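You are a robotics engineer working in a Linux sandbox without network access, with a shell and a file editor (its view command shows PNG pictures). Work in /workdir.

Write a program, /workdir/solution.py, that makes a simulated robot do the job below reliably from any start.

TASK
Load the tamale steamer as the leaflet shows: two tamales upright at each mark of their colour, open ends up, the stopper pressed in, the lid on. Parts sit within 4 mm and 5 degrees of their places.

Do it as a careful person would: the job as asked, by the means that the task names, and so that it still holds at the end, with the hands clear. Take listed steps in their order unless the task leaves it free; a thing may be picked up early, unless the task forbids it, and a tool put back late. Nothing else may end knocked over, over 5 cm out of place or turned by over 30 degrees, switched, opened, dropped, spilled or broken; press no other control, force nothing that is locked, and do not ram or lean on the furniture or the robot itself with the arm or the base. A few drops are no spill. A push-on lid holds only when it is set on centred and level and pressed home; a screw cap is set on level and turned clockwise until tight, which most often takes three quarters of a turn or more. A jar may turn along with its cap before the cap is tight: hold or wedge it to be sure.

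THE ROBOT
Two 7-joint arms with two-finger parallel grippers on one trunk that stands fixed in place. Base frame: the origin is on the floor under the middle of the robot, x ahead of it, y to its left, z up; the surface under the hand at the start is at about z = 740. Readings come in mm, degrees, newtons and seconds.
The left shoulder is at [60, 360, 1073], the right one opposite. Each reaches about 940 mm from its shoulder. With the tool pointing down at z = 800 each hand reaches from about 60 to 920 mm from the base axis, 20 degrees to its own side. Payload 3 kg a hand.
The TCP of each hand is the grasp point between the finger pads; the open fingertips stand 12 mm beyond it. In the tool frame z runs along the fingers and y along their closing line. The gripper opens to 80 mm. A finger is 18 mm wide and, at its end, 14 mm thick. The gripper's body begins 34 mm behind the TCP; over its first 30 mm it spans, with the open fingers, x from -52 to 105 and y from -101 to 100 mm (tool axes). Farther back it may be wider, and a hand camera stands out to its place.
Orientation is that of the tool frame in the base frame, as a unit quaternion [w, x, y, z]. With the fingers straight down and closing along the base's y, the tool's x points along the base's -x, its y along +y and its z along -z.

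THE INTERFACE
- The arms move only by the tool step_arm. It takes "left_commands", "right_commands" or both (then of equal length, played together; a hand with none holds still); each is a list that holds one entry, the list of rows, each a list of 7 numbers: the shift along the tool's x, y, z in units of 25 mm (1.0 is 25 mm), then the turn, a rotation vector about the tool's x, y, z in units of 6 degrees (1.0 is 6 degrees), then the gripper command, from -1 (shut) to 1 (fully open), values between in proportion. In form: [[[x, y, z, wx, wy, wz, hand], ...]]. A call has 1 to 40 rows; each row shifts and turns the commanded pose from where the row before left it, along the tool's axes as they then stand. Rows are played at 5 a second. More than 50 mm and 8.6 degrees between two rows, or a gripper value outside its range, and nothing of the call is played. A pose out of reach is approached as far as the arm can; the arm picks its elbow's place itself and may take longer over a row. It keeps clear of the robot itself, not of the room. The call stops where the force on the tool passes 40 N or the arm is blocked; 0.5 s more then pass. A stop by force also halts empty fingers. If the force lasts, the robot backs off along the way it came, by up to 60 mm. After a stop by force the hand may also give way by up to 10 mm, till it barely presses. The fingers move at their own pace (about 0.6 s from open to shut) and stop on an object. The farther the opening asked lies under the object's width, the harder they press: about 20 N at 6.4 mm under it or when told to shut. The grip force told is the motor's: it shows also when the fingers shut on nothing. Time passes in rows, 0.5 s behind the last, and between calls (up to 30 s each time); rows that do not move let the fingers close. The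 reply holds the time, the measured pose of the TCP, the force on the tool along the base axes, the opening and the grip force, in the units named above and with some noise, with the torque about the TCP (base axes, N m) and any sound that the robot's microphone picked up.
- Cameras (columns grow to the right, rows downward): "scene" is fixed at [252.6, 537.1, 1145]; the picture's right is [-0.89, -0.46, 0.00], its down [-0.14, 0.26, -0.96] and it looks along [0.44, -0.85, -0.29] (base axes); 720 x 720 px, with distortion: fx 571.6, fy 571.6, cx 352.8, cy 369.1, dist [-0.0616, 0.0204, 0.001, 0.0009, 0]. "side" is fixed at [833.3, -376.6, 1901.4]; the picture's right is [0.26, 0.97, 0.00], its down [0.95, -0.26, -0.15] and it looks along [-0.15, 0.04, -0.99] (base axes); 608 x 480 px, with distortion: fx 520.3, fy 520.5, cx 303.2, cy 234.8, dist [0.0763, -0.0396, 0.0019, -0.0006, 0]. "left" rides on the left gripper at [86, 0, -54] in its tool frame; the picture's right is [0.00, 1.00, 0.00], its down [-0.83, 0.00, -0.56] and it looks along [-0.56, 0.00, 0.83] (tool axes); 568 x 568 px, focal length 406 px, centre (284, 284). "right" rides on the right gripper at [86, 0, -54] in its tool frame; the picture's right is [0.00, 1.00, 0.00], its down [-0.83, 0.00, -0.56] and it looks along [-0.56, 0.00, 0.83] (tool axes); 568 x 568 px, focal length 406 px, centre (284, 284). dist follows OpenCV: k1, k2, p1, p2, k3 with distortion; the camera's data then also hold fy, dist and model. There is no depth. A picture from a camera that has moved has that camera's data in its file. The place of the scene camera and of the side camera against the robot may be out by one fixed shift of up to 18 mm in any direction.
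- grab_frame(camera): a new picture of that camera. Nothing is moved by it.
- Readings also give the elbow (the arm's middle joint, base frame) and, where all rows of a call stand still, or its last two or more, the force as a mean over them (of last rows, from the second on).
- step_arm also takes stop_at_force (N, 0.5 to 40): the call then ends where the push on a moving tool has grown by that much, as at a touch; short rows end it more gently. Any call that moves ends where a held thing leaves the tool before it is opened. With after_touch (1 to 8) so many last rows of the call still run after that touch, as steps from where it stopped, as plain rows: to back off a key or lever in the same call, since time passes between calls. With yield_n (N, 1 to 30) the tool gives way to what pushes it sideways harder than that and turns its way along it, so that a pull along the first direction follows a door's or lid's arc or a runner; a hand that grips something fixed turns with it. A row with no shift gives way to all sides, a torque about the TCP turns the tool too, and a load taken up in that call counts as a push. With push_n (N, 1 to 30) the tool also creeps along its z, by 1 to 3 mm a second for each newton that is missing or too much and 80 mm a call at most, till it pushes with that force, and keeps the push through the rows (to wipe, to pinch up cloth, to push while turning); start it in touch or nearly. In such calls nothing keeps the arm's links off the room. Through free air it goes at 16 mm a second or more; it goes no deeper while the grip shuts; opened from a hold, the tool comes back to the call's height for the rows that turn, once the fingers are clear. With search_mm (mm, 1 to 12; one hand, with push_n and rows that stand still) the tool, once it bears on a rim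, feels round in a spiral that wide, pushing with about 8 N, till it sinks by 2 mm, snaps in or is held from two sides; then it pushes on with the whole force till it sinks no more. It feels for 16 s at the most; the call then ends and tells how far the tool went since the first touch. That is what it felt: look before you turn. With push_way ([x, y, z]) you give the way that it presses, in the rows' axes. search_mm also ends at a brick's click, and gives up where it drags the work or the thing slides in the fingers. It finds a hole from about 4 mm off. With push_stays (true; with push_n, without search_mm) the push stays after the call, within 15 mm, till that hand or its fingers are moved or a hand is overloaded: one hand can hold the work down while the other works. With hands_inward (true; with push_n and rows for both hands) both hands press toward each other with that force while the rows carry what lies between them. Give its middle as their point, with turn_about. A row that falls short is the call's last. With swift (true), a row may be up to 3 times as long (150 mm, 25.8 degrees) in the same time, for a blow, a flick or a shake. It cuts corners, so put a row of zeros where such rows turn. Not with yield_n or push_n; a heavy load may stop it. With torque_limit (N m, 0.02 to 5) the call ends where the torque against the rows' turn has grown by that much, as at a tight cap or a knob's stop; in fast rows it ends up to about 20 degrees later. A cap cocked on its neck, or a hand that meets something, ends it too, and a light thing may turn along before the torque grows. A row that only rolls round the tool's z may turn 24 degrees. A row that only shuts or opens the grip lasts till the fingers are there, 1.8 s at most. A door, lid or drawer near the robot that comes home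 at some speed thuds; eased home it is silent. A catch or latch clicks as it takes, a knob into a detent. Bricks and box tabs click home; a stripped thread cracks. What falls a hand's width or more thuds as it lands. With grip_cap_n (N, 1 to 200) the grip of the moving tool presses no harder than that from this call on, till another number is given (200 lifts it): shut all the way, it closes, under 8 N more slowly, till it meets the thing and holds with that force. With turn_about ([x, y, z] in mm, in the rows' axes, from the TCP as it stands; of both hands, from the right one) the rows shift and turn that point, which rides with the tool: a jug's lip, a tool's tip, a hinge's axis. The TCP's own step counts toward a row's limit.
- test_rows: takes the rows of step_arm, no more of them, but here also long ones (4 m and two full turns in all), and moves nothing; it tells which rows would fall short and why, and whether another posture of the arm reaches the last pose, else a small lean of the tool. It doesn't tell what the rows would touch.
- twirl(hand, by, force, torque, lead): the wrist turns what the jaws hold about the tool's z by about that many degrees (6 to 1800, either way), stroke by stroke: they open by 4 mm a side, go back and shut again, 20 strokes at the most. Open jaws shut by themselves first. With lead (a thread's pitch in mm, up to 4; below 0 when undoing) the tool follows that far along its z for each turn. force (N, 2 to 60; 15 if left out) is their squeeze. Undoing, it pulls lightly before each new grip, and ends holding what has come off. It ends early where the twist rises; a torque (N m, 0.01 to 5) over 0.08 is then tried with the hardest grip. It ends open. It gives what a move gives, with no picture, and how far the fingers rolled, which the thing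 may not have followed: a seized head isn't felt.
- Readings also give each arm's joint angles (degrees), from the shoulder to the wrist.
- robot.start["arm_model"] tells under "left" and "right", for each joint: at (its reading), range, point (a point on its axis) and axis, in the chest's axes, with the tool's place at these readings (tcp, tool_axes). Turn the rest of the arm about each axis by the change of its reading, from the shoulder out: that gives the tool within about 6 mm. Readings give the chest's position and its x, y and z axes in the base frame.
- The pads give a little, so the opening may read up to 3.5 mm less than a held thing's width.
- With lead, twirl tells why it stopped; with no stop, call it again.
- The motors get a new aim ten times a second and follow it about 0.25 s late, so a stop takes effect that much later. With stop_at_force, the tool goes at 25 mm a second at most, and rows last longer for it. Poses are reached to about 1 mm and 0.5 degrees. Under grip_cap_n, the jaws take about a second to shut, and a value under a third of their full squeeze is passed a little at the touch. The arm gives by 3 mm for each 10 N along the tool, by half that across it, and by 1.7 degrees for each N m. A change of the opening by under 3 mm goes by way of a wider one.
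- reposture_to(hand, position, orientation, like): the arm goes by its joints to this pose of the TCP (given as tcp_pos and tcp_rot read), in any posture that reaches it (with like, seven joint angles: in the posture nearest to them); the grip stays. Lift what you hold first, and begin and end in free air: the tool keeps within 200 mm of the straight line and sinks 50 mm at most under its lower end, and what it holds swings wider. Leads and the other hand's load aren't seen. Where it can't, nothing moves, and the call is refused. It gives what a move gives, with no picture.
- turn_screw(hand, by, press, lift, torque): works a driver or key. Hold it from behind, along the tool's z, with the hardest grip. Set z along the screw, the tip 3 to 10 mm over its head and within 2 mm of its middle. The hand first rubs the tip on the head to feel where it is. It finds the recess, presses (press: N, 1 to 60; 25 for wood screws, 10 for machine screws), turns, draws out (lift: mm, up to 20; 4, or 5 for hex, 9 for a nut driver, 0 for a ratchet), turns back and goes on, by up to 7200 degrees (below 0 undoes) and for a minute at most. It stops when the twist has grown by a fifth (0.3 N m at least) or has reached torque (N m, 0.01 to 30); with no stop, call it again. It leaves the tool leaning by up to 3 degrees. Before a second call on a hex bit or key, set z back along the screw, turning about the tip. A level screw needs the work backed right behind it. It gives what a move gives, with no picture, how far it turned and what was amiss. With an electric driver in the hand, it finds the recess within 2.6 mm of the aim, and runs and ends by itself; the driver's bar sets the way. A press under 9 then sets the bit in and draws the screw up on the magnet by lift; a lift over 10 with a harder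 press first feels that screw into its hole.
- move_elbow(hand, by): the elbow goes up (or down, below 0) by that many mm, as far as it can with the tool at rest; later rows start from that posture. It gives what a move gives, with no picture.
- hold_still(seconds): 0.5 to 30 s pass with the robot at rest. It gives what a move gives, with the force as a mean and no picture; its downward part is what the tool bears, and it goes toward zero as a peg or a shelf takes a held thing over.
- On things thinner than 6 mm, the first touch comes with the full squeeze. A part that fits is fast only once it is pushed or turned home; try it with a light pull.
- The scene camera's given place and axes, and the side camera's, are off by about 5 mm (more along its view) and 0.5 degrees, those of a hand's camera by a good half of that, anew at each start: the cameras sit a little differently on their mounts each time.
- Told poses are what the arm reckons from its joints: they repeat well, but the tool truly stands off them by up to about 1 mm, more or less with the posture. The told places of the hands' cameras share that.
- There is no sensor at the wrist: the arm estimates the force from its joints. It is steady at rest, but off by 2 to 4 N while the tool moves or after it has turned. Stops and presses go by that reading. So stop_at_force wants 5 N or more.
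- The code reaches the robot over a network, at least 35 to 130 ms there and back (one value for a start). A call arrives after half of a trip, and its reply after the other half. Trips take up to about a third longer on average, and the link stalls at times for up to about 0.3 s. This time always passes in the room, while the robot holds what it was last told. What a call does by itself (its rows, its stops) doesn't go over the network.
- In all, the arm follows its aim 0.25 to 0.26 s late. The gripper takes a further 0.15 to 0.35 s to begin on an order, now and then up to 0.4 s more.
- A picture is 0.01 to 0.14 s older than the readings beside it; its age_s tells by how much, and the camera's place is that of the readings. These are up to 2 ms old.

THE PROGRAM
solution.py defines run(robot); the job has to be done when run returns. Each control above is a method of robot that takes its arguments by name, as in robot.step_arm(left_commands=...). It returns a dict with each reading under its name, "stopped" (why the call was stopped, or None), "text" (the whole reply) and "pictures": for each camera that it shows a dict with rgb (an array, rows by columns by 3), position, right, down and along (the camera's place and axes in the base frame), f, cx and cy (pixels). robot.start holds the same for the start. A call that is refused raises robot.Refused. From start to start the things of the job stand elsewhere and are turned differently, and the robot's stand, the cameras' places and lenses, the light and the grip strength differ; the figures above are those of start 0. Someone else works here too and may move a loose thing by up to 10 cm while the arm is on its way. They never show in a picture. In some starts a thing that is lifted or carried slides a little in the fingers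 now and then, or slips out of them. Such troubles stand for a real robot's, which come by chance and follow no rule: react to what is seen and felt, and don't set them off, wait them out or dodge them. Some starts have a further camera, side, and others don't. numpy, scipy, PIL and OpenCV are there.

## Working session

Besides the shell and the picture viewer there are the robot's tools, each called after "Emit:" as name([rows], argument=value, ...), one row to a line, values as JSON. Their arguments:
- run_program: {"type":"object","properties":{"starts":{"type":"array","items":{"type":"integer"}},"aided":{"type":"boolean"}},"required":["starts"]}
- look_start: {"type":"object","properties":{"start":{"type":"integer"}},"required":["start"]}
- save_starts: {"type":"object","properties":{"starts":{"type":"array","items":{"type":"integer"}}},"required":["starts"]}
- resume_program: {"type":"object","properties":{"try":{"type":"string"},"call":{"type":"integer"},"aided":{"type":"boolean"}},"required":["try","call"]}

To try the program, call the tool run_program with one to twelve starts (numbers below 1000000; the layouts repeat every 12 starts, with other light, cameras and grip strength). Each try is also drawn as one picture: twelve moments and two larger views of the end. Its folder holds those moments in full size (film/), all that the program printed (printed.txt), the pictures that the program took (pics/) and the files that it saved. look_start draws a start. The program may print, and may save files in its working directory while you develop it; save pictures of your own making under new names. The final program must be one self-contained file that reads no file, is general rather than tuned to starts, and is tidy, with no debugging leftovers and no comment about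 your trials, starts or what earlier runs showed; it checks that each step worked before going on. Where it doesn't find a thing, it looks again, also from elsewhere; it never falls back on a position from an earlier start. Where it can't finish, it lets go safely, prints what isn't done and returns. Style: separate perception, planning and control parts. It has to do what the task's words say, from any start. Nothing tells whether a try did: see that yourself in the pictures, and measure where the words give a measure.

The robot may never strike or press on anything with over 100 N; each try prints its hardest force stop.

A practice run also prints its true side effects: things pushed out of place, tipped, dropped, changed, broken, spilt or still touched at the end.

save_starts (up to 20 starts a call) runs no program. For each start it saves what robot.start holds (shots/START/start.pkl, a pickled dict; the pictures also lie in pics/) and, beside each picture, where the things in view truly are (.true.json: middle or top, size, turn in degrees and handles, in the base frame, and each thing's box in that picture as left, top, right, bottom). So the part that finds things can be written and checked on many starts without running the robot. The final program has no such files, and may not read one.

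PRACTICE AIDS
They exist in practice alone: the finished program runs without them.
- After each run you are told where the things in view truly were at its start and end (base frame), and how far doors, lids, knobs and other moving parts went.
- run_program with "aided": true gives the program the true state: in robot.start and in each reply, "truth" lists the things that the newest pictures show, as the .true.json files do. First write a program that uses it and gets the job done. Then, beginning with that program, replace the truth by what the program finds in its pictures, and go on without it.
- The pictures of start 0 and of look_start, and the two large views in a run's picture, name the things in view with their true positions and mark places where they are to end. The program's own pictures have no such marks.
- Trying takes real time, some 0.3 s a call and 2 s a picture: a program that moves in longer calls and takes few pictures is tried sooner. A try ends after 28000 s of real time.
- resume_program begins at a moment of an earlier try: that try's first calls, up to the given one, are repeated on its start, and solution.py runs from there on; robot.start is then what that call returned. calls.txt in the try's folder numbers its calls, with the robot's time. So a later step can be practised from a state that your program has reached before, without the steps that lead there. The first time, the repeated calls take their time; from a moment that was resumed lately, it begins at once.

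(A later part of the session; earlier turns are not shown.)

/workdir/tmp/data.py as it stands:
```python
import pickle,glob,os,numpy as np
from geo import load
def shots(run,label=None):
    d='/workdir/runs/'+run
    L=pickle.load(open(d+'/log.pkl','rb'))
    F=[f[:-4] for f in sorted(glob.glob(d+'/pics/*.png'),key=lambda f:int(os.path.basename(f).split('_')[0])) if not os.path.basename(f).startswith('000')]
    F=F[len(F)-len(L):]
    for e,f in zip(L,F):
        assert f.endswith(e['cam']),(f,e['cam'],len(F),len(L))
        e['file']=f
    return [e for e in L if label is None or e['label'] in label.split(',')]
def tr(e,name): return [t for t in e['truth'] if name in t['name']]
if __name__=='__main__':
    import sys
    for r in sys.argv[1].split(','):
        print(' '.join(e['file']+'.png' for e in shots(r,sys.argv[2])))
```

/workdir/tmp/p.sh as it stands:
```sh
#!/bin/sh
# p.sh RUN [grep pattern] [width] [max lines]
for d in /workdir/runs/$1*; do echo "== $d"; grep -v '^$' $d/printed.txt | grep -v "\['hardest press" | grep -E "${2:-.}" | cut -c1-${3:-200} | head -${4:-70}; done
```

```bash
cd /workdir; cat src/30_view.py src/40_find.py | head -c 29000
```

```text
# ======================================================================================
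# Perception: pictures and outline fitting
# ======================================================================================

# Changes of log R, G, B as changes of brightness, redness and blueness.
OPPONENT = np.array([[0.3, 0.5, 0.2], [2.5, -2.5, 0.0], [0.0, -1.8, 1.8]])
MOUNT_SPREAD = vec(3, 3, 3, 0.35, 0.35, 0.35)
ON_SURFACE = vec(30, 30, 0, 0, 0, 30)
NEAR_SURFACE = vec(30, 30, 1.5, 0, 0, 30)

Camera = namedtuple("Camera", "on_hand tint mount")
Fit = namedtuple("Fit", "pose support seen")


def log_colours(rgb):
    """Log brightness, redness and blueness of a picture."""
    logs = np.log(cv2.GaussianBlur(rgb.astype(np.float32), (0, 0), 1.0) + 6)
    return logs[..., 1], logs[..., 0] - logs[..., 1], logs[..., 2] - logs[..., 1]


def table_tint(pictures):
    """Redness and blueness of the table top, which fills most of these pictures."""
    fields = np.hstack([np.reshape(log_colours(p["rgb"])[1:], (2, -1)) for p in pictures])
    return np.median(fields[:, fields[1] < np.percentile(fields[1], 10) + 0.2], axis=1)


def name_colours(light, red, blue, glare):
    """Masks by colour name; glare marks where the red channel is overexposed."""
    grey = (blue > 0.2) & (blue < 0.65) & (abs(red + 0.2) < 0.22)
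    green = (red + 0.55 * blue < -0.18) & (red < -0.04) & (blue < 0.4) & ~glare
    return {"red": (red > 0.35) & (blue > 0.1), "green": green,
            "blue": (blue > 0.55) & (red < -0.33) & (blue - red > 1.05),
            "warm": (abs(red) < 0.3) & (blue < 0.22) & ~green | glare,
            "steel": grey & (light > 4.3), "black": grey & (light < 4.6)}


def camera_pose(picture):
    axes = np.stack([picture[key] for key in ("right", "down", "along")], 1)
    return Pose(picture["position"], turn(turn_vector(axes)))


class View:
    """A hand camera's picture, with its colours taken relative to the table's."""

    def __init__(self, picture, camera, tcp, gap):
        self.rgb = np.asarray(picture["rgb"], np.float32)
        self.focal, self.centre = picture["f"], vec(picture["cx"], picture["cy"]) - 0.5
        self.hand, self.gap = Pose(tcp, camera_pose(picture).R @ camera.on_hand.R.T), gap
        self.told = self.hand * camera.on_hand
        self.remount(camera.mount)
        self.light, redness, blueness = log_colours(self.rgb)
        self.redness, self.blueness = redness - camera.tint[0], blueness - camera.tint[1]
        self.colours = name_colours(self.light, self.redness, self.blueness,
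                                    glare=self.light + redness > np.log(250))
        self.clear = np.zeros(self.light.shape, bool)
        self.clear[3:-3, 3:-3] = True
        self.hide_hand(self.hand, gap)
        self.horizon = np.full(self.light.shape, 1e4, np.float32)
        self.finds = {}

    def remount(self, mount):
        """Corrects the told camera pose by a shift and a turn in the camera's axes."""
        self.mount = mount
        self.eye = self.told * Pose(mount[:3], turn(mount[3:]))

    def depth(self, points):
        return np.maximum((points - self.eye.p) @ self.eye.R[:, 2], 10.0)

    def project(self, points):
        sideways = (points - self.eye.p) @ self.eye.R[:, :2]
        return self.centre + self.focal * sideways / self.depth(points)[..., None]

    def rays(self, pixels):
        return (pixels - self.centre) / self.focal @ self.eye.R[:, :2].T + self.eye.R[:, 2]

    def on_level(self, pixels, z):
        """The points at height z that these pixels show."""
        rays = self.rays(pixels)
        return self.eye.p + rays * ((z - self.eye.p[2]) / np.minimum(rays[..., 2:], -0.01))

    def cover(self, points):
        """Mask of the pixels behind the convex hull of these points."""
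        mask = np.zeros(self.light.shape, np.uint8)
        corners = np.round(self.project(points) * 8).astype(np.int32)
        return cv2.fillConvexPoly(mask, cv2.convexHull(corners), 1, shift=3) > 0

    def hide(self, points):
        self.clear = self.clear & ~self.cover(points)

    def hide_hand(self, hand, gap):
        for corners in FINGER_HULLS:
            for finger in on_both_fingers(corners, gap):
                self.hide(hand.apply(finger))

    def hide_behind(self, distances):
        """Notes how deep each pixel sees before it meets the solids that have these distances."""
        size = len(self.light)
        ticks = np.arange(2.5, size, 6)
        rays = self.rays(np.stack(np.meshgrid(ticks, ticks), -1).reshape(-1, 2))
        depth, going = np.full(len(rays), 60.0), np.arange(len(rays))
        for _ in range(40):
            free = np.clip(distances(self.eye.p + rays[going] * depth[going, None]), 0, 1e4)
            depth[going] += free / np.linalg.norm(rays[going], axis=1)
            going = going[(free > 1.5) & (depth[going] < 900)]
        self.horizon = cv2.resize(np.float32(depth.reshape(len(ticks), -1)), (size, size),
                                  interpolation=cv2.INTER_NEAREST)

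    def unmasked(self):
        """The same view with nothing hidden."""
        other = copy(self)
        other.clear = np.ones_like(self.clear)
        return other

    def without(self, points):
        """The same view, ignoring what lies behind these points' hull."""
        other = copy(self)
        other.hide(points)
        return other

    def sample(self, field, points):
        return read(field, self.project(points))

    def highlights(self, size):
        """How much brighter each pixel is than those within about this many pixels of it."""
        return np.clip(self.light - cv2.GaussianBlur(self.light, (0, 0), size), -0.3, 0.3)

    def mask(self, colour):
        """The pixels of a named colour."""
        return self.clear & self.colours[colour]


def read(field, pixels):
    """Values of a picture or mask at rows of pixel coordinates; zero outside it."""
    grid = np.asarray(pixels, np.float32)
    values = cv2.remap(np.asarray(field, np.float32), grid.reshape(-1, grid.shape[-2], 2), None,
                       cv2.INTER_LINEAR)
    return values.reshape(grid.shape[:-1] + field.shape[2:])


def outline(view, corners, spacing=3.0):
    """Points along the silhouette of a convex body, with outward normals in the picture."""
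    pixels = view.project(corners)
    order = cv2.convexHull(pixels.astype(np.float32), returnPoints=False)[:, 0]
    order = np.append(order, order[0])
    steps = np.diff(pixels[order], axis=0)
    lengths = np.hypot(*steps.T) + 1e-9
    run = np.concatenate([[0], np.cumsum(lengths)])
    stations = np.arange(0, run[-1] * 0.9999, max(spacing, run[-1] / 400))
    side = np.searchsorted(run, stations, "right") - 1
    share = (stations - run[side]) / lengths[side]
    start, end = corners[order[side]], corners[order[side + 1]]
    share = share / (share + (1 - share) * view.depth(end) / view.depth(start))
    normals = steps[side][:, ::-1] * vec(1, -1) / lengths[side, None]
    return start + (end - start) * share[:, None], normals


def nearest_edges(view, pixels, normals, reach, piece):
    """Offset along each normal of the clearest edge within reach, and that edge's strength."""
    offsets = np.arange(-reach - 2, reach + 2.01, 0.5)
    profiles = read(view.rgb, pixels[:, None] + normals[:, None] * offsets[:, None])
    slopes = ndimage.gaussian_filter(profiles, (1.0, 1.6, 0), order=(0, 1, 0), mode="nearest")
    slopes = 2 * slopes / (profiles.mean(1, keepdims=True) + 12) @ OPPONENT.T
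    strength = np.linalg.norm(slopes, axis=2) if piece.contrast is None else -slopes @ piece.contrast
    before, here, after = strength[:, 2:-4], strength[:, 3:-3], strength[:, 4:-2]
    offsets = offsets[3:-3]
    candidates = pixels[:, None] + normals[:, None] * offsets[:, None]
    clear = read(view.clear, candidates) > 0.99
    if piece.colour:
        inside = candidates - normals[:, None] * vec(3, 7)[:, None, None, None]
        clear &= read(view.mask(piece.colour), inside).max(0) > 0.3
    peaks = np.maximum(here, 0) * ((here >= before) & (here > after) & clear)
    best = np.argmax(np.sqrt(peaks) * np.exp(-0.5 * (offsets / reach) ** 2), axis=1)
    pick = np.arange(len(best)), best
    bend = np.minimum(before[pick] + after[pick] - 2 * here[pick], -1e-9)
    return offsets[best] + np.clip((before[pick] - after[pick]) / bend, -1, 1) / 4, peaks[pick]


def turned_toward(view, piece, pose):
    return piece.side * (pose.inverse().apply(view.eye.p)[2] - piece.corners[0, 2]) >= 0


def match_outline(view, shape, pose, reach):
    """Visible outline points of a shape, their normals, and their edges' offsets and strengths."""
    matches, open_to_view, total = [], view.clear.copy(), 0
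    for piece in (piece for piece in shape if turned_toward(view, piece, pose)):
        corners = pose.apply(piece.corners)
        points, normals = outline(view, corners)
        if piece.faces:
            outward = ((points - pose.p) @ pose.R * vec(1, 1, 0)) @ pose.R.T * piece.faces
            sight = view.eye.p - points
            slant = np.linalg.norm(outward, axis=1) * np.linalg.norm(sight, axis=1)
            facing = np.sum(outward * sight, axis=1) > 0.2 * slant
            points, normals = points[facing], normals[facing]
        if len(points) == 0:
            continue
        pixels = view.project(points)
        keep = read(open_to_view, pixels) > 0.99
        in_front = read(view.horizon, pixels) + 6 > view.depth(points)
        total += np.sum((keep | (read(view.clear, pixels) < 0.99)) * np.where(in_front, 1, 0.3))
        keep &= in_front
        if keep.any():
            edges = nearest_edges(view, pixels[keep], normals[keep], reach, piece)
            matches.append((points[keep], normals[keep], *edges))
        if piece.hides and piece is not shape[-1]:
            open_to_view &= ~view.cover(corners)
    if not matches:
        return np.zeros((0, 3)), np.zeros((0, 2)), np.zeros(0), np.zeros(0), total
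    return (*map(np.concatenate, zip(*matches)), total)


def outline_equations(view, shape, pose, pivot, reach):
    """How each outline point moves with the shape's pose and with the mount, and its edge."""
    points, normals, offsets, strengths, total = match_outline(view, shape, pose, reach)
    outward = np.sum(normals * (view.project(points) - view.centre), 1, keepdims=True)
    gain = np.hstack([normals * view.focal, -outward]) @ view.eye.R.T / view.depth(points)[:, None]
    slopes = [sign * part @ frame.R for sign, frame in ((1, pivot), (-1, view.eye))
              for part in (gain, np.radians(np.cross(points - frame.p, gain)))]
    return np.hstack(slopes), offsets, strengths, np.array([total])


def fit(views, shape, guess, spread, reach=12.0, frame=None, calibrate=False):
    """Moves a shape from a guessed pose until its outline lies on the pictures' edges.

    spread tells how far it may shift along and turn about the axes of frame (by default level
    axes through the shape). With calibrate, the camera's mount is adjusted as well, so that it
    suits both the shape and the finger pads.
    The Fit tells what share of the visible outline has an edge, and what share is visible.
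    """
    frame = frame or Pose(guess.p)
    scale = np.concatenate([spread, MOUNT_SPREAD * calibrate])
    state = np.concatenate([np.zeros(6), views[0].mount / MOUNT_SPREAD * calibrate])
    pose = guess
    for width in np.maximum(reach * vec(1, 1, 0.7, 0.5, 0.3, 0.2, 0), 2.5):
        pivot = Pose(frame.apply(state[:3] * scale[:3]), frame.R)
        blocks = [outline_equations(view, shape, pose, pivot, width) for view in views]
        for view in views if calibrate else ():
            pads = [Piece(pad, DARKER) for pad in on_both_fingers(PAD, view.gap)]
            blocks.append(outline_equations(view.unmasked(), pads, view.hand, pivot, width))
            blocks[-1][0][:, :6] = 0
        slopes, offsets, strengths, totals = map(np.concatenate, zip(*blocks))
        slopes, step = slopes * scale, np.zeros(12)
        for tolerance in width * vec(0.8, 0.5, 0.4, 0.3, 0.3):
            misfit = (offsets - slopes @ step) / tolerance
            weighted = slopes.T * np.minimum(strengths / 0.05, 1) / (1 + misfit ** 2) ** 2 / width
            step = np.linalg.solve(weighted @ slopes + np.eye(12), weighted @ offsets - state)
        state += step
        change = state * scale
        pose = frame * Pose(change[:3], turn(change[3:6])) * frame.inverse() * guess
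        for view in views if calibrate else ():
            view.remount(change[6:])
    on_edge = (abs(offsets - slopes @ step) < 1.5) * np.clip(strengths / 0.02 - 0.5, 0, 1)
    return Fit(pose, on_edge.sum() / max(len(on_edge), 20), len(on_edge) / max(totals.sum(), 1))


def best_fit(fits):
    return max(fits, key=lambda found: found.support)


# ======================================================================================
# Perception: finding the parts
# ======================================================================================

CELL = 2.5
TABLE_GRID = np.stack(np.meshgrid(np.arange(230, 1035, CELL), np.arange(-980, 520, CELL), [0.0],
                                  indexing="ij"), -1)[:, :, 0]
USUAL_SHARE = {"green": 0.35, "warm": 0.85, "red": 0.5, "steel": 0.55, "blue": 0.4}
ANY_POSE = vec(30, 30, 12, 15, 15, 30)


def plan_view(view, field, z):
    """A picture's field as seen straight from above on the level z."""
    points = TABLE_GRID + Z * z
    steep = np.linalg.norm(points - view.eye.p, axis=2) < 2.6 * (view.eye.p[2] - z)
    return view.sample(field * view.clear, points) * steep


def template(radius, inner, outer):
    """Kernel giving a field's mean over one region less its mean over another."""
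    x, y = np.mgrid[-radius:radius + 1:CELL, -radius:radius + 1:CELL]
    inside = inner(x, y)
    around = outer(x, y) & ~inside
    return (inside / inside.sum() - around / around.sum()).astype(np.float32)


def disc_template(radius, margin):
    return template(CELL * np.ceil((radius + margin) / CELL), lambda x, y: np.hypot(x, y) < radius,
                    lambda x, y: np.hypot(x, y) < radius + margin)


def bar_template(half_length, half_width, yaw, margin=8):
    def within(extra):
        c, s, _ = heading(yaw)
        return lambda x, y: ((abs(c * x + s * y) < half_length + extra)
                             & (abs(c * y - s * x) < half_width + extra))

    radius = CELL * np.ceil(np.hypot(half_length + margin, half_width + margin) / CELL)
    return template(radius, within(0), within(margin))


def peaks(view, field, z, kernels, least, count, spacing=30):
    """Places on the level z where a kernel answers best, each with that kernel's index."""
    plan = plan_view(view, field, z)
    answers = np.array([cv2.filter2D(plan, -1, kernel) for kernel in kernels])
    hidden = view.sample(view.horizon, TABLE_GRID + Z * z) + 25 < view.depth(TABLE_GRID + Z * z)
    best, places = np.where(hidden, -np.inf, answers.max(0)), []
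    while len(places) < count and best.max() > least:
        i, j = np.unravel_index(best.argmax(), best.shape)
        places.append((TABLE_GRID[i, j] + Z * z, answers[:, i, j].argmax()))
        best[np.linalg.norm(TABLE_GRID - TABLE_GRID[i, j], axis=2) < spacing] = -np.inf
    return places


def blobs(mask, least_area):
    contours = cv2.findContours(mask.astype(np.uint8), cv2.RETR_EXTERNAL, cv2.CHAIN_APPROX_NONE)[0]
    return [c[:, 0].astype(np.float32) for c in contours if cv2.contourArea(c) > least_area]


def lying(position, yaw, roll=0.0):
    """Pose with the part's z axis level and pointing along yaw."""
    return Pose(position, turn(Z * (yaw - 90)) @ turn(X * -90) @ turn(Z * roll))


def wall_colours(view, centre, angles):
    """Redness and blueness inside the pot's wall at the marks' height, and where it shows."""
    outward = np.array([heading(angle) for angle in angles])
    points = centre + outward * POT_BORE + Z * MARK_HEIGHT
    sight = points - view.eye.p
    shows = np.sum(sight * outward, 1) > 0.2 * np.linalg.norm(sight, axis=1)
    shows &= view.sample(view.clear, points) > 0.99
    return view.sample(view.redness, points), view.sample(view.blueness, points), shows


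def find_pot(view, last=None):
    """The pot's pose, from its rim, the marks in its wall and its filler."""
    if last is not None:
        found = fit([view], POT.shape, last, vec(10, 10, 0.5, 0, 0, 5), 14)
        if found.support > 0.6 and fit([view], POT_MARKS, found.pose, np.zeros(6), 0).support > 0.4:
            return found.pose
    rim = template(105, lambda x, y: abs(np.hypot(x, y) - 100.5) < 3.5,
                   lambda x, y: abs(np.hypot(x, y) - 92) < 4)
    for place, _ in peaks(view, view.highlights(8), TABLE + POT_HEIGHT, [rim], 0.1, 3):
        found = fit([view], POT_RIM, Pose(at_height(place, TABLE)), vec(10, 10, 1, 0, 0, 0), 8)
        if found.support < 0.55 or found.seen < 0.6:
            continue
        angles = np.arange(0, 360, 2.0)
        _, blueness, shows = wall_colours(view, found.pose.p, angles)
        phase = np.sum(shows * (blueness < 0.1) * np.exp(4j * np.radians(angles - 45)))
        options = [upright(found.pose.p, np.degrees(np.angle(phase)) / 4 + 90 * k) for k in range(4)]
        if last is None:
            guess = max(options, key=lambda pose: fit([view], POT_FILLER, pose, ON_SURFACE, 5).support)
        else:
            guess = min(options, key=lambda pose: abs(wrap(pose.yaw - last.yaw)))
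        return fit([view], POT.shape, guess, ON_SURFACE, 6).pose
    return None


def read_marks(views, pot):
    """The diagonals of the pot that bear green marks, and those that bear yellow ones."""
    samples = [wall_colours(view, pot.p, pot.yaw + vec(*DIAGONALS)) for view in views]
    redness, _, shows = np.array(samples).transpose(1, 0, 2)
    order = np.argsort((redness * shows).sum(0) / np.maximum(shows.sum(0), 1))
    return sorted(DIAGONALS[i] for i in order[:2]), sorted(DIAGONALS[i] for i in order[2:])


def find_tray(view):
    """The blue tray as an obstacle, with its pose."""
    for blob in blobs(view.clear & (view.blueness - view.redness > 0.8), 4000):
        border = view.on_level(blob, TABLE + TRAY_RIM)[:, :2].astype(np.float32)
        centre, size, yaw = cv2.minAreaRect(border)
        if min(size) > 180:
            half = vec(*size, TRAY_RIM) / 2
            rims = [Solid((half - 3) * side + half * Z, np.where(side, 3, half)) for side in (X, -X, Y, -Y)]
            return Part("tray", "fixture", "blue", [], rims), upright(at_height(centre, TABLE), yaw)
    return None


def leaflet_behind(tray, pot):
    """The leaflet's left foot: it leans back from just behind the tray, to the right of the pot."""
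    ahead = tray.pose.R[0]
    extent = max(ahead @ rim.centre + abs(ahead) @ rim.half for rim in tray.part.solids)
    return Pose((tray.pose.p[0] + extent + 35, pot.pose.p[1] - 110, TABLE), turn(Y * 20))


def plain_likeness(part, view):
    """How much each pixel has the part's colour."""
    return view.mask(part.colour) * 1.0 if part.colour else 0.4 + 0.6 * view.mask("steel")


def likeness(part, view):
    """The same against the table, beside which corn husk is only a little yellower."""
    yellower = 0.4 + np.clip(-view.redness / 0.15, -0.2, 0.8) if part.colour == "warm" else 1.0
    return yellower * plain_likeness(part, view)


def guess_stopper(part, view):
    for blob in blobs(view.mask("red"), 60):
        pixel, radius = cv2.minEnclosingCircle(blob)
        centre = view.on_level(vec(*pixel), TABLE + 14)
        if 11 < radius * view.depth(centre) / view.focal < 26:
            yield Pose(centre)
            yield Pose(centre, DOWN)
            yield from (lying(centre - Z * 0.7, yaw) for yaw in range(0, 360, 45))


def guess_disc(part, view):
    """The rack or the lid stands upright, or on its knob with one edge up."""
    rim, height = part.shape[-1].corners[-1], part.shape[0].corners[-1, 2]
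    kernel = disc_template(norm(rim[:2]), 14)
    for place, _ in peaks(view, view.mask("steel"), TABLE + rim[2], [kernel], 0.3, 3, 80):
        yield Pose(at_height(place, TABLE))
        middle = view.on_level(view.project(place), TABLE + height - rim[2])
        for axis in (X * 180, *(heading(yaw) * 160 for yaw in range(0, 360, 45))):
            yield Pose(middle, turn(axis)) * Pose(Z * -rim[2])


def guess_tamale(part, view):
    """A tamale shows as a bar of its colour; a standing one also by the filling in its open end."""
    field, yaws = likeness(part, view), range(0, 180, 12)
    for place, index in peaks(view, field, TABLE + 18, [bar_template(52, 20, y) for y in yaws], 0.2, 7):
        yield lying(place, yaws[index])
        yield lying(view.on_level(view.project(place), TABLE + 22), yaws[index], 90)
        middle = view.on_level(view.project(place), TABLE + 52)
        yield from (upright(middle, yaw) for yaw in (0, 60, 120))
    bright = 2 * view.highlights(12)
    filling = bright * view.mask("warm") + field if part.colour == "warm" else bright - field
    for place, _ in peaks(view, filling, TABLE + 100, [disc_template(14, 8)], 0.2, 5):
        yield from (upright(at_height(place, TABLE + 52), yaw) for yaw in (0, 60, 120))


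def guess_divider(part, view):
    """A standing divider is guessed from the top edge of the blue one, a flat one by its colour."""
    for blob in blobs(view.mask("blue"), 300):
        polygon = cv2.approxPolyDP(cv2.convexHull(blob), 2.5, True)[:, 0]
        corners = view.on_level(polygon, TABLE + HOLDER_LEVEL + 40)
        for start, end in combinations(corners, 2):
            if abs(norm(end - start) - 185) < 25:
                blue = upright((start + end) / 2 - Z * 40, wrap(bearing(end - start), 180))
                if part is NARROW_DIVIDER:
                    yield blue
                elif refine(NARROW_DIVIDER, [view], blue)[0] > 0.6:
                    yield from (blue + blue.R[:, 1] * side * HOLDER_SPACING for side in (-1, 1))
    yaws = range(0, 180, 8)
    bars = [bar_template(94, 40, yaw, 12) for yaw in yaws]
    for place, index in peaks(view, view.blueness > 0.2, TABLE + 1, bars, 0.5, 3, 80):
        yield lying(place, yaws[index] + 90)


GUESSERS = {"stopper": guess_stopper, "disc": guess_disc, "tamale": guess_tamale,
            "divider": guess_divider}


def colour_share(views, corners, colour):
    """How much of a convex body's visible silhouette has this colour."""
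    inside = np.concatenate([
        view.colours[colour][view.cover(corners) & view.clear & (view.horizon > view.depth(corners).mean())]
        for view in views])
    return inside.mean() if len(inside) else 0.0


def knob_share(part, views, pose):
    """From 0 to 1: how plainly the knob or cap, where there should be one, shows in its colour."""
    colour, knob = {"disc": "black", "stopper": "red"}.get(part.kind), part.shape[0]
    views = [view for view in views if colour and turned_toward(view, knob, pose)]
    return min(1.0, 2 * colour_share(views, pose.apply(knob.corners), colour)) if views else 1.0


def band_contrast(part, view, pose, levels):
    """How much redder a tamale is at these levels along it than to either side of them."""
    toward = unit(pose.inverse().apply(view.eye.p) * vec(1, 1, 0))
    girth = part.shape[0].corners * vec(1, 1, 0)
    arcs = girth[girth @ toward > 0.7 * np.linalg.norm(girth, axis=1)] + np.reshape(levels, (-1, 1, 1)) * Z
    below, *band, above = (np.median(view.sample(view.redness, pose.apply(arcs + Z * dz)), axis=1)
                           for dz in (-8, -2, 0, 2, 8))
    return np.mean(band, axis=0) - np.maximum(below, above)


def tamale_marks(part, views, pose):
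    """From 0 to 1: how plainly the tie or the filling shows where this pose puts them."""
    tie = np.mean([band_contrast(part, view, pose, TAMALE_BAND)[0] for view in views]) / 0.025
    if tie < 1 and pose.tilt < 45:
        return max(tie, fit(views, part.top[:1], pose, vec(1, 1, 1, 0, 0, 0), 3).support ** 2)
    return np.clip(tie, 0, 1)


def shows_its_face(plate, views):
    """Seen edge on, a plate can't be told from any other straight edge."""
    return any(abs(unit(view.eye.p - plate.p) @ plate.R[:, 1]) > 0.3 for view in views)


def confidence(part, views, found):
    """From 0 to 1: how well a fitted pose explains the pictures."""
    pose = found.pose
    score = found.support * min(1.0, found.seen / (0.45 if part.kind in ("divider", "top") else 0.7))
    mirrors_table = part.kind == "disc" and 40 < pose.tilt < 140
    if part.colour and not mirrors_table:
        share = colour_share(views, pose.apply(part.shape[-1].corners), part.colour)
        score *= min(1.0, share / USUAL_SHARE[part.colour]) ** 2
    score *= knob_share(part, views, pose)
    if part.kind == "divider" and pose.tilt > 55:
        score *= found.support
    if part.kind == "tamale" and score > 0.3:
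        score *= (1 + tamale_marks(part, views, pose)) / 2
    return float(score) * (0.9 if part.kind in ("tamale", "disc") and pose.tilt > 145 else 1)


def second_guesses(part, views, pose):
    """Poses that a first fit is easily mistaken for."""
    if part.kind == "tamale":
        levels = np.arange(-24.0, 25.0)
        band = pose.apply(Z * levels[band_contrast(part, views[0], pose, levels).argmax()])
        for way in (pose.R, pose.turned(Y * 180).R):
            yield Pose(band - way[:, 2] * TAMALE_BAND, way)
    elif part.kind == "divider" and pose.tilt > 10:
        yield pose.turned(X * 180)
    elif part.kind == "disc" and pose.tilt > 10:
        whole = Piece(np.vstack([piece.corners for piece in part.shape]), BLUER)
        yield from (pose, fit(views, [whole], pose, ANY_POSE, 24).pose)
        if len(views) > 1:
            yield pose * Pose(Z * 2 * part.shape[-1].corners[-1, 2], DOWN)


def refine(part, views, guess, reach_mm=7.0, spread=NEAR_SURFACE):
    """Confidence and pose of a part near a guess, which tells how it rests."""
    if part.kind == "disc" and guess.tilt > 10:
        spread = ANY_POSE
    if part.kind == "divider" and abs(guess.p[2] - TABLE - HOLDER_LEVEL) < 5:
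        views = [view.without(guess.apply(HOLDER_SLOT)) for view in views]
    reach = np.clip(reach_mm * views[0].focal / views[0].depth(guess.p), 4, 24)
    fits = [fit(views, part.shape, guess, spread, reach)]
    for other in second_guesses(part, views, fits[0].pose) if fits[0].support > 0.3 else ():
        other = other if spread is ANY_POSE else other.at_height(guess.p[2])
        fits.append(fit(views, part.shape, other, spread, reach / 2))
    return surest((confidence(part, views, f), f.pose) for f in fits)


def surest(finds):
    return max(finds, key=lambda pair: pair[0], default=(0.0, None))


def find_all(part, view, least=0.55):
    """Confidence and pose of each part of this kind in a picture, the surest first."""
    found = []
    for guess in GUESSERS[part.kind](part, view):
        pixel = view.project(guess.p[None])
        if not any(score > 0.75 and read(view.cover(pose.apply(part.shape[-1].corners)), pixel)[0]
                   for score, pose in found if part.kind == "tamale"):
            found.append(refine(part, [view], guess))
    distinct = []
    for score, pose in sorted(found, key=lambda pair: -pair[0]):
        beneath = view.on_level(view.project(pose.p), TABLE)
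        lowest = min(pose.apply(piece.corners)[:, 2].min() for piece in part.shape)
        if score > least and abs(lowest - TABLE - 4) < 10 and all(apart(beneath, other) > 30 for _, _, other in distinct):
            distinct.append((score, pose, beneath))
    return [(score, pose) for score, pose, _ in distinct]


def as_seen_in_pot(part):
    return part._replace(kind="top", colour=None, shape=part.top)


def find_in_pot(part, views, pot, distances):
    """Confidences and poses for a tamale that stands or leans on the rack, found by its filling."""
    leans = [turn(heading(yaw) * tilt) for tilt in (12, 28) for yaw in range(0, 360, 60)] + [np.eye(3)]
    level = TABLE + RACK_TOP + 100
    for place, _ in peaks(views[0], views[0].mask("warm"), level, [disc_template(13, 9)], 0.15, 30, 20):
        if apart(place, pot.p) < POT_BORE - 10 and distances(place[None])[0] > 4:
            for lean, yaw in product(leans, (0, 60, 120)):
                guess = Pose(place, lean) * upright(Z * -49, yaw)
                if distances(guess.apply(np.outer((-40, 0), Z))).min() > 6:
                    yield refine(as_seen_in_pot(part), views, guess, spread=vec(6, 6, 3, 6, 6, 30))


class Evidence:
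    """A picture's edges and colours, laid out for rating thousands of poses of a part at once."""

    COMPASS = ring(1.0, count=16)[:, :2].astype(np.float32)

    def __init__(self, view, colour):
        logs = np.log(cv2.GaussianBlur(view.rgb, (0, 0), 1.3) + 12) @ np.float32(OPPONENT.T)
        down, across = np.gradient(logs, axis=(0, 1))
        edges = np.stack([np.linalg.norm(across * c + down * s, axis=2) for c, s in self.COMPASS[:8]], -1)
        self.edges = np.clip((edges - 0.7 * np.roll(edges, 4, -1)) / 0.04 - 0.2, 0, 1)
 
```

```bash
cd /workdir/tmp; cat lib.py; cat t21.py | head -30; ls ../runs | tail -12; ./p.sh 040_start218 "askew|search|green" 170 30
```

```text
import glob,json,pickle,os,sys
for _f in sorted(glob.glob('/workdir/src/[0-8]*.py')): exec(compile(open(_f).read(),_f,'exec'))
np.set_printoptions(precision=2,suppress=True,linewidth=170)
from data import shots,tr
from geo import load,grid
def q2R(q): return Rotation.from_quat([*q[1:],q[0]]).as_matrix()
MOUNT={}; TINT={}
if os.path.exists('/workdir/tmp/mounts.pkl'): MOUNT=pickle.load(open('/workdir/tmp/mounts.pkl','rb'))
CONST=Pose([86,0,-54],turn(turn_vector(np.array([[0,-.826,-.5636],[1,0,0],[0,-.5636,.826]]))))
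def V(e,hide=True):
    run=e['file'].split('/')[-3]; h=e['cam']; r=e['read']
    if 'camera' in e:
        c=e['camera']; v=View(load(e['file']),Camera(Pose(c[0],c[1]),c[2],c[3]),r[h+'_tcp_pos'],r[h+'_finger_gap']); v.e=e
        v.things=[(n,Pose(p,R),s) for n,p,R,s in e['things']]; v.th={n:p for n,p,s in v.things}; return v
    if (run,h) not in TINT: TINT[run,h]=table_tint([load(s['file']) for s in shots(run) if s['cam']==h][:2])
    v=View(load(e['file']),Camera(CONST,TINT[run,h],MOUNT.get((run,h),np.zeros(6))),r[h+'_tcp_pos'],r[h+'_finger_gap']); v.e=e; return v
def views(run,label,hide=True): return [V(e,hide) for e in shots(run,label)]
def draw(v,items=(),sc=1,crop=None,size=450):
    im=v.rgb[...,::-1].astype(np.uint8).copy(); o=np.zeros(2)
    edge=v.clear^ndimage.binary_erosion(v.clear); im[edge]=(255,255,0)
    if crop:
        px=np.vstack([v.project(p.apply(q.corners)) for s,p in items for q in s]).clip(0,567); c=(px.max(0)+px.min(0))/2; w=(px.max(0)-px.min(0)).max()+24; o=c-w/2; sc=size/w
    else: size=int(568*sc)
    im=cv2.warpAffine(im,np.array([[sc,0,-o[0]*sc],[0,sc,-o[1]*sc]]),(size,size),flags=cv2.INTER_CUBIC)
    for s,p in items:
        P,n,off,st,_=match_outline(v,s,p,2.5)
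        for u,g in zip((v.project(P)-o)*sc,(abs(off)<1.3)&(st>.02)): cv2.circle(im,(int(u[0]*8),int(u[1]*8)),6,(0,255,0) if g else (255,0,255),-1,cv2.LINE_AA,3)
    return im
def ortho(v,pose,x0,y0,w,h,s,step=10):
    A,B=np.meshgrid(x0+np.arange(int(w*s))/s,y0+np.arange(int(h*s))/s)
    uv=v.project(pose.apply(np.stack([A,B,0*A],-1))).astype(np.float32)
    return grid(cv2.remap(v.rgb,uv,None,cv2.INTER_CUBIC).clip(0,255).astype(np.uint8)[...,::-1].copy(),s,x0,y0,step)
def mont(ims,cols,out='m.png'):
    H=max(i.shape[0] for i in ims); W=max(i.shape[1] for i in ims)
    ims=[cv2.copyMakeBorder(i,0,H-i.shape[0],0,W-i.shape[1],0) for i in ims]
    while len(ims)%cols: ims.append(ims[0]*0)
    cv2.imwrite('/workdir/tmp/'+out,np.vstack([np.hstack(ims[i:i+cols]) for i in range(0,len(ims),cols)]))
RUNS=['007_start0','008_start14','008_start21']
from scipy.optimize import least_squares
def sdist(v,corners,px):
    H=cv2.convexHull(v.project(corners).astype(np.float32),returnPoints=False)[:,0]; H=v.project(corners)[H]
    d=np.roll(H,-1,0)-H; L=np.hypot(*d.T); k=L>1e-3; n=d[k][:,::-1]*[1,-1]/L[k,None]
    return ((px[:,None]-H[k][None])*n).sum(2).max(1)
def tune(make,x,sig,samples,rounds=(6,4,3,2.5)):
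    # samples: list of [views,pose,spread]; make(x,view)->shape
    x=np.array(x,float); x0=x.copy(); sig=np.broadcast_to(np.array(sig,float),x.shape)
    for w in rounds:
        obs=[]
        for s in samples:
            o=[]
            for v in s[0]:
                sh=make(x,v); keep=v.clear.copy()
                for i,pc in enumerate(sh):
                    P,n,off,st,_=match_outline(v,[pc],s[1],w); k=st>.02
                    if k.any(): o.append((v,i,(v.project(P)+n*off[:,None])[k]))
                    if pc.hides: v.hide(s[1].apply(pc.corners))
                v.clear=keep
            obs.append(o)
        def res(x,s,o,d):
            pose=Pose(s[1].p+d[:3],turn(d[3:])@s[1].R); sh={id(v):make(x,v) for v in s[0]}
            return np.concatenate([sdist(v,pose.apply(sh[id(v)][i].corners),px) for v,i,px in o])
        n=len(x); N=n+6*len(samples); Js=[];rs=[]
        for k,(s,o) in enumerate(zip(samples,obs)):
            r=res(x,s,o,np.zeros(6)); J=np.zeros((len(r),N))
            for i in range(n): J[:,i]=(res(x+np.eye(n)[i]*.02,s,o,np.zeros(6))-r)/.02*sig[i]
            for i in range(6):
                if s[2][i]: J[:,n+6*k+i]=(res(x,s,o,np.eye(6)[i]*.02)-r)/.02*s[2][i]
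            Js.append(J); rs.append(r)
        J=np.vstack(Js); r=np.concatenate(rs); d=np.zeros(N); pr=np.concatenate([(x-x0)/sig,np.zeros(N-n)])
        for t in (1,.5,.3,.25,.25):
            Wt=J.T/(1+((r+J@d)/(w*t))**2)**2*.1; d=-np.linalg.solve(Wt@J+np.eye(N),Wt@r+pr)
        x=x+d[:n]*sig
        for k,s in enumerate(samples):
            e=d[n+6*k:n+6*k+6]*s[2]; s[1]=Pose(s[1].p+e[:3],turn(e[3:])@s[1].R)
    print('tuned',x.round(2).tolist(),'med',np.median(abs(r+J@d)).round(2)); return x
from t6 import *
E=shots('037_start204'); c=E[-1]['cams']['right']; cam=Camera(Pose(c[0],c[1]),c[2],c[3])
def VV(n):
    p=load(f'/workdir/runs/036_start204/pics/{n}_right'); return View(p,cam,(camera_pose(p)*cam.on_hand.inverse()).p,80)
if __name__=='__main__':
  W=[VV(n) for n in (564,566,568,570,572,579)]; part=CORN_TAMALE
  top=W[0].on_level(vec(182,57)*568/300,TABLE+103); s,T=surest(refine(part,W[:4],upright(at_height(top,TABLE+52),y)) for y in (0,60,120)); print(s,T.p,T.yaw)
  ims=[]
  for v in W:
    G=list(guess_tamale(part,v)); g=min((g for g in G if g.tilt<5),key=lambda g:norm(g.p-T.p),default=None)
    f=fit([v],part.shape,T,NEAR_SURFACE,6)
    print(len(G),g and round(norm(g.p-T.p)),'true conf %.2f sup %.2f seen %.2f share %.2f marks %.2f'%(confidence(part,[v],f),f.support,f.seen,colour_share([v],f.pose.apply(part.shape[-1].corners),'warm'),tamale_marks(part,[v],f.pose)),[(round(s,2),round(norm(p.p-T.p)),round(p.tilt)) for s,p in find_all(part,v,.4)])
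    ims.append(cv2.resize(cv2.cvtColor((likeness(part,v)*200).astype(np.uint8),cv2.COLOR_GRAY2BGR),(380,380)))
  mont(ims[:3]+[draw(v,[(part.shape,T)],crop=1,size=380) for v in W[:3]],3)
038_start210
038_start211
039_start209
040_start212
040_start213
040_start214
040_start215
040_start216
040_start217
040_start218
040_start219
041_start216
== /workdir/runs/040_start218
  [315 593] askew 200 0.51 (array([ 606.7, -128. ,  793.5]), 1)
  [315 593] search banana leaf tamale
```

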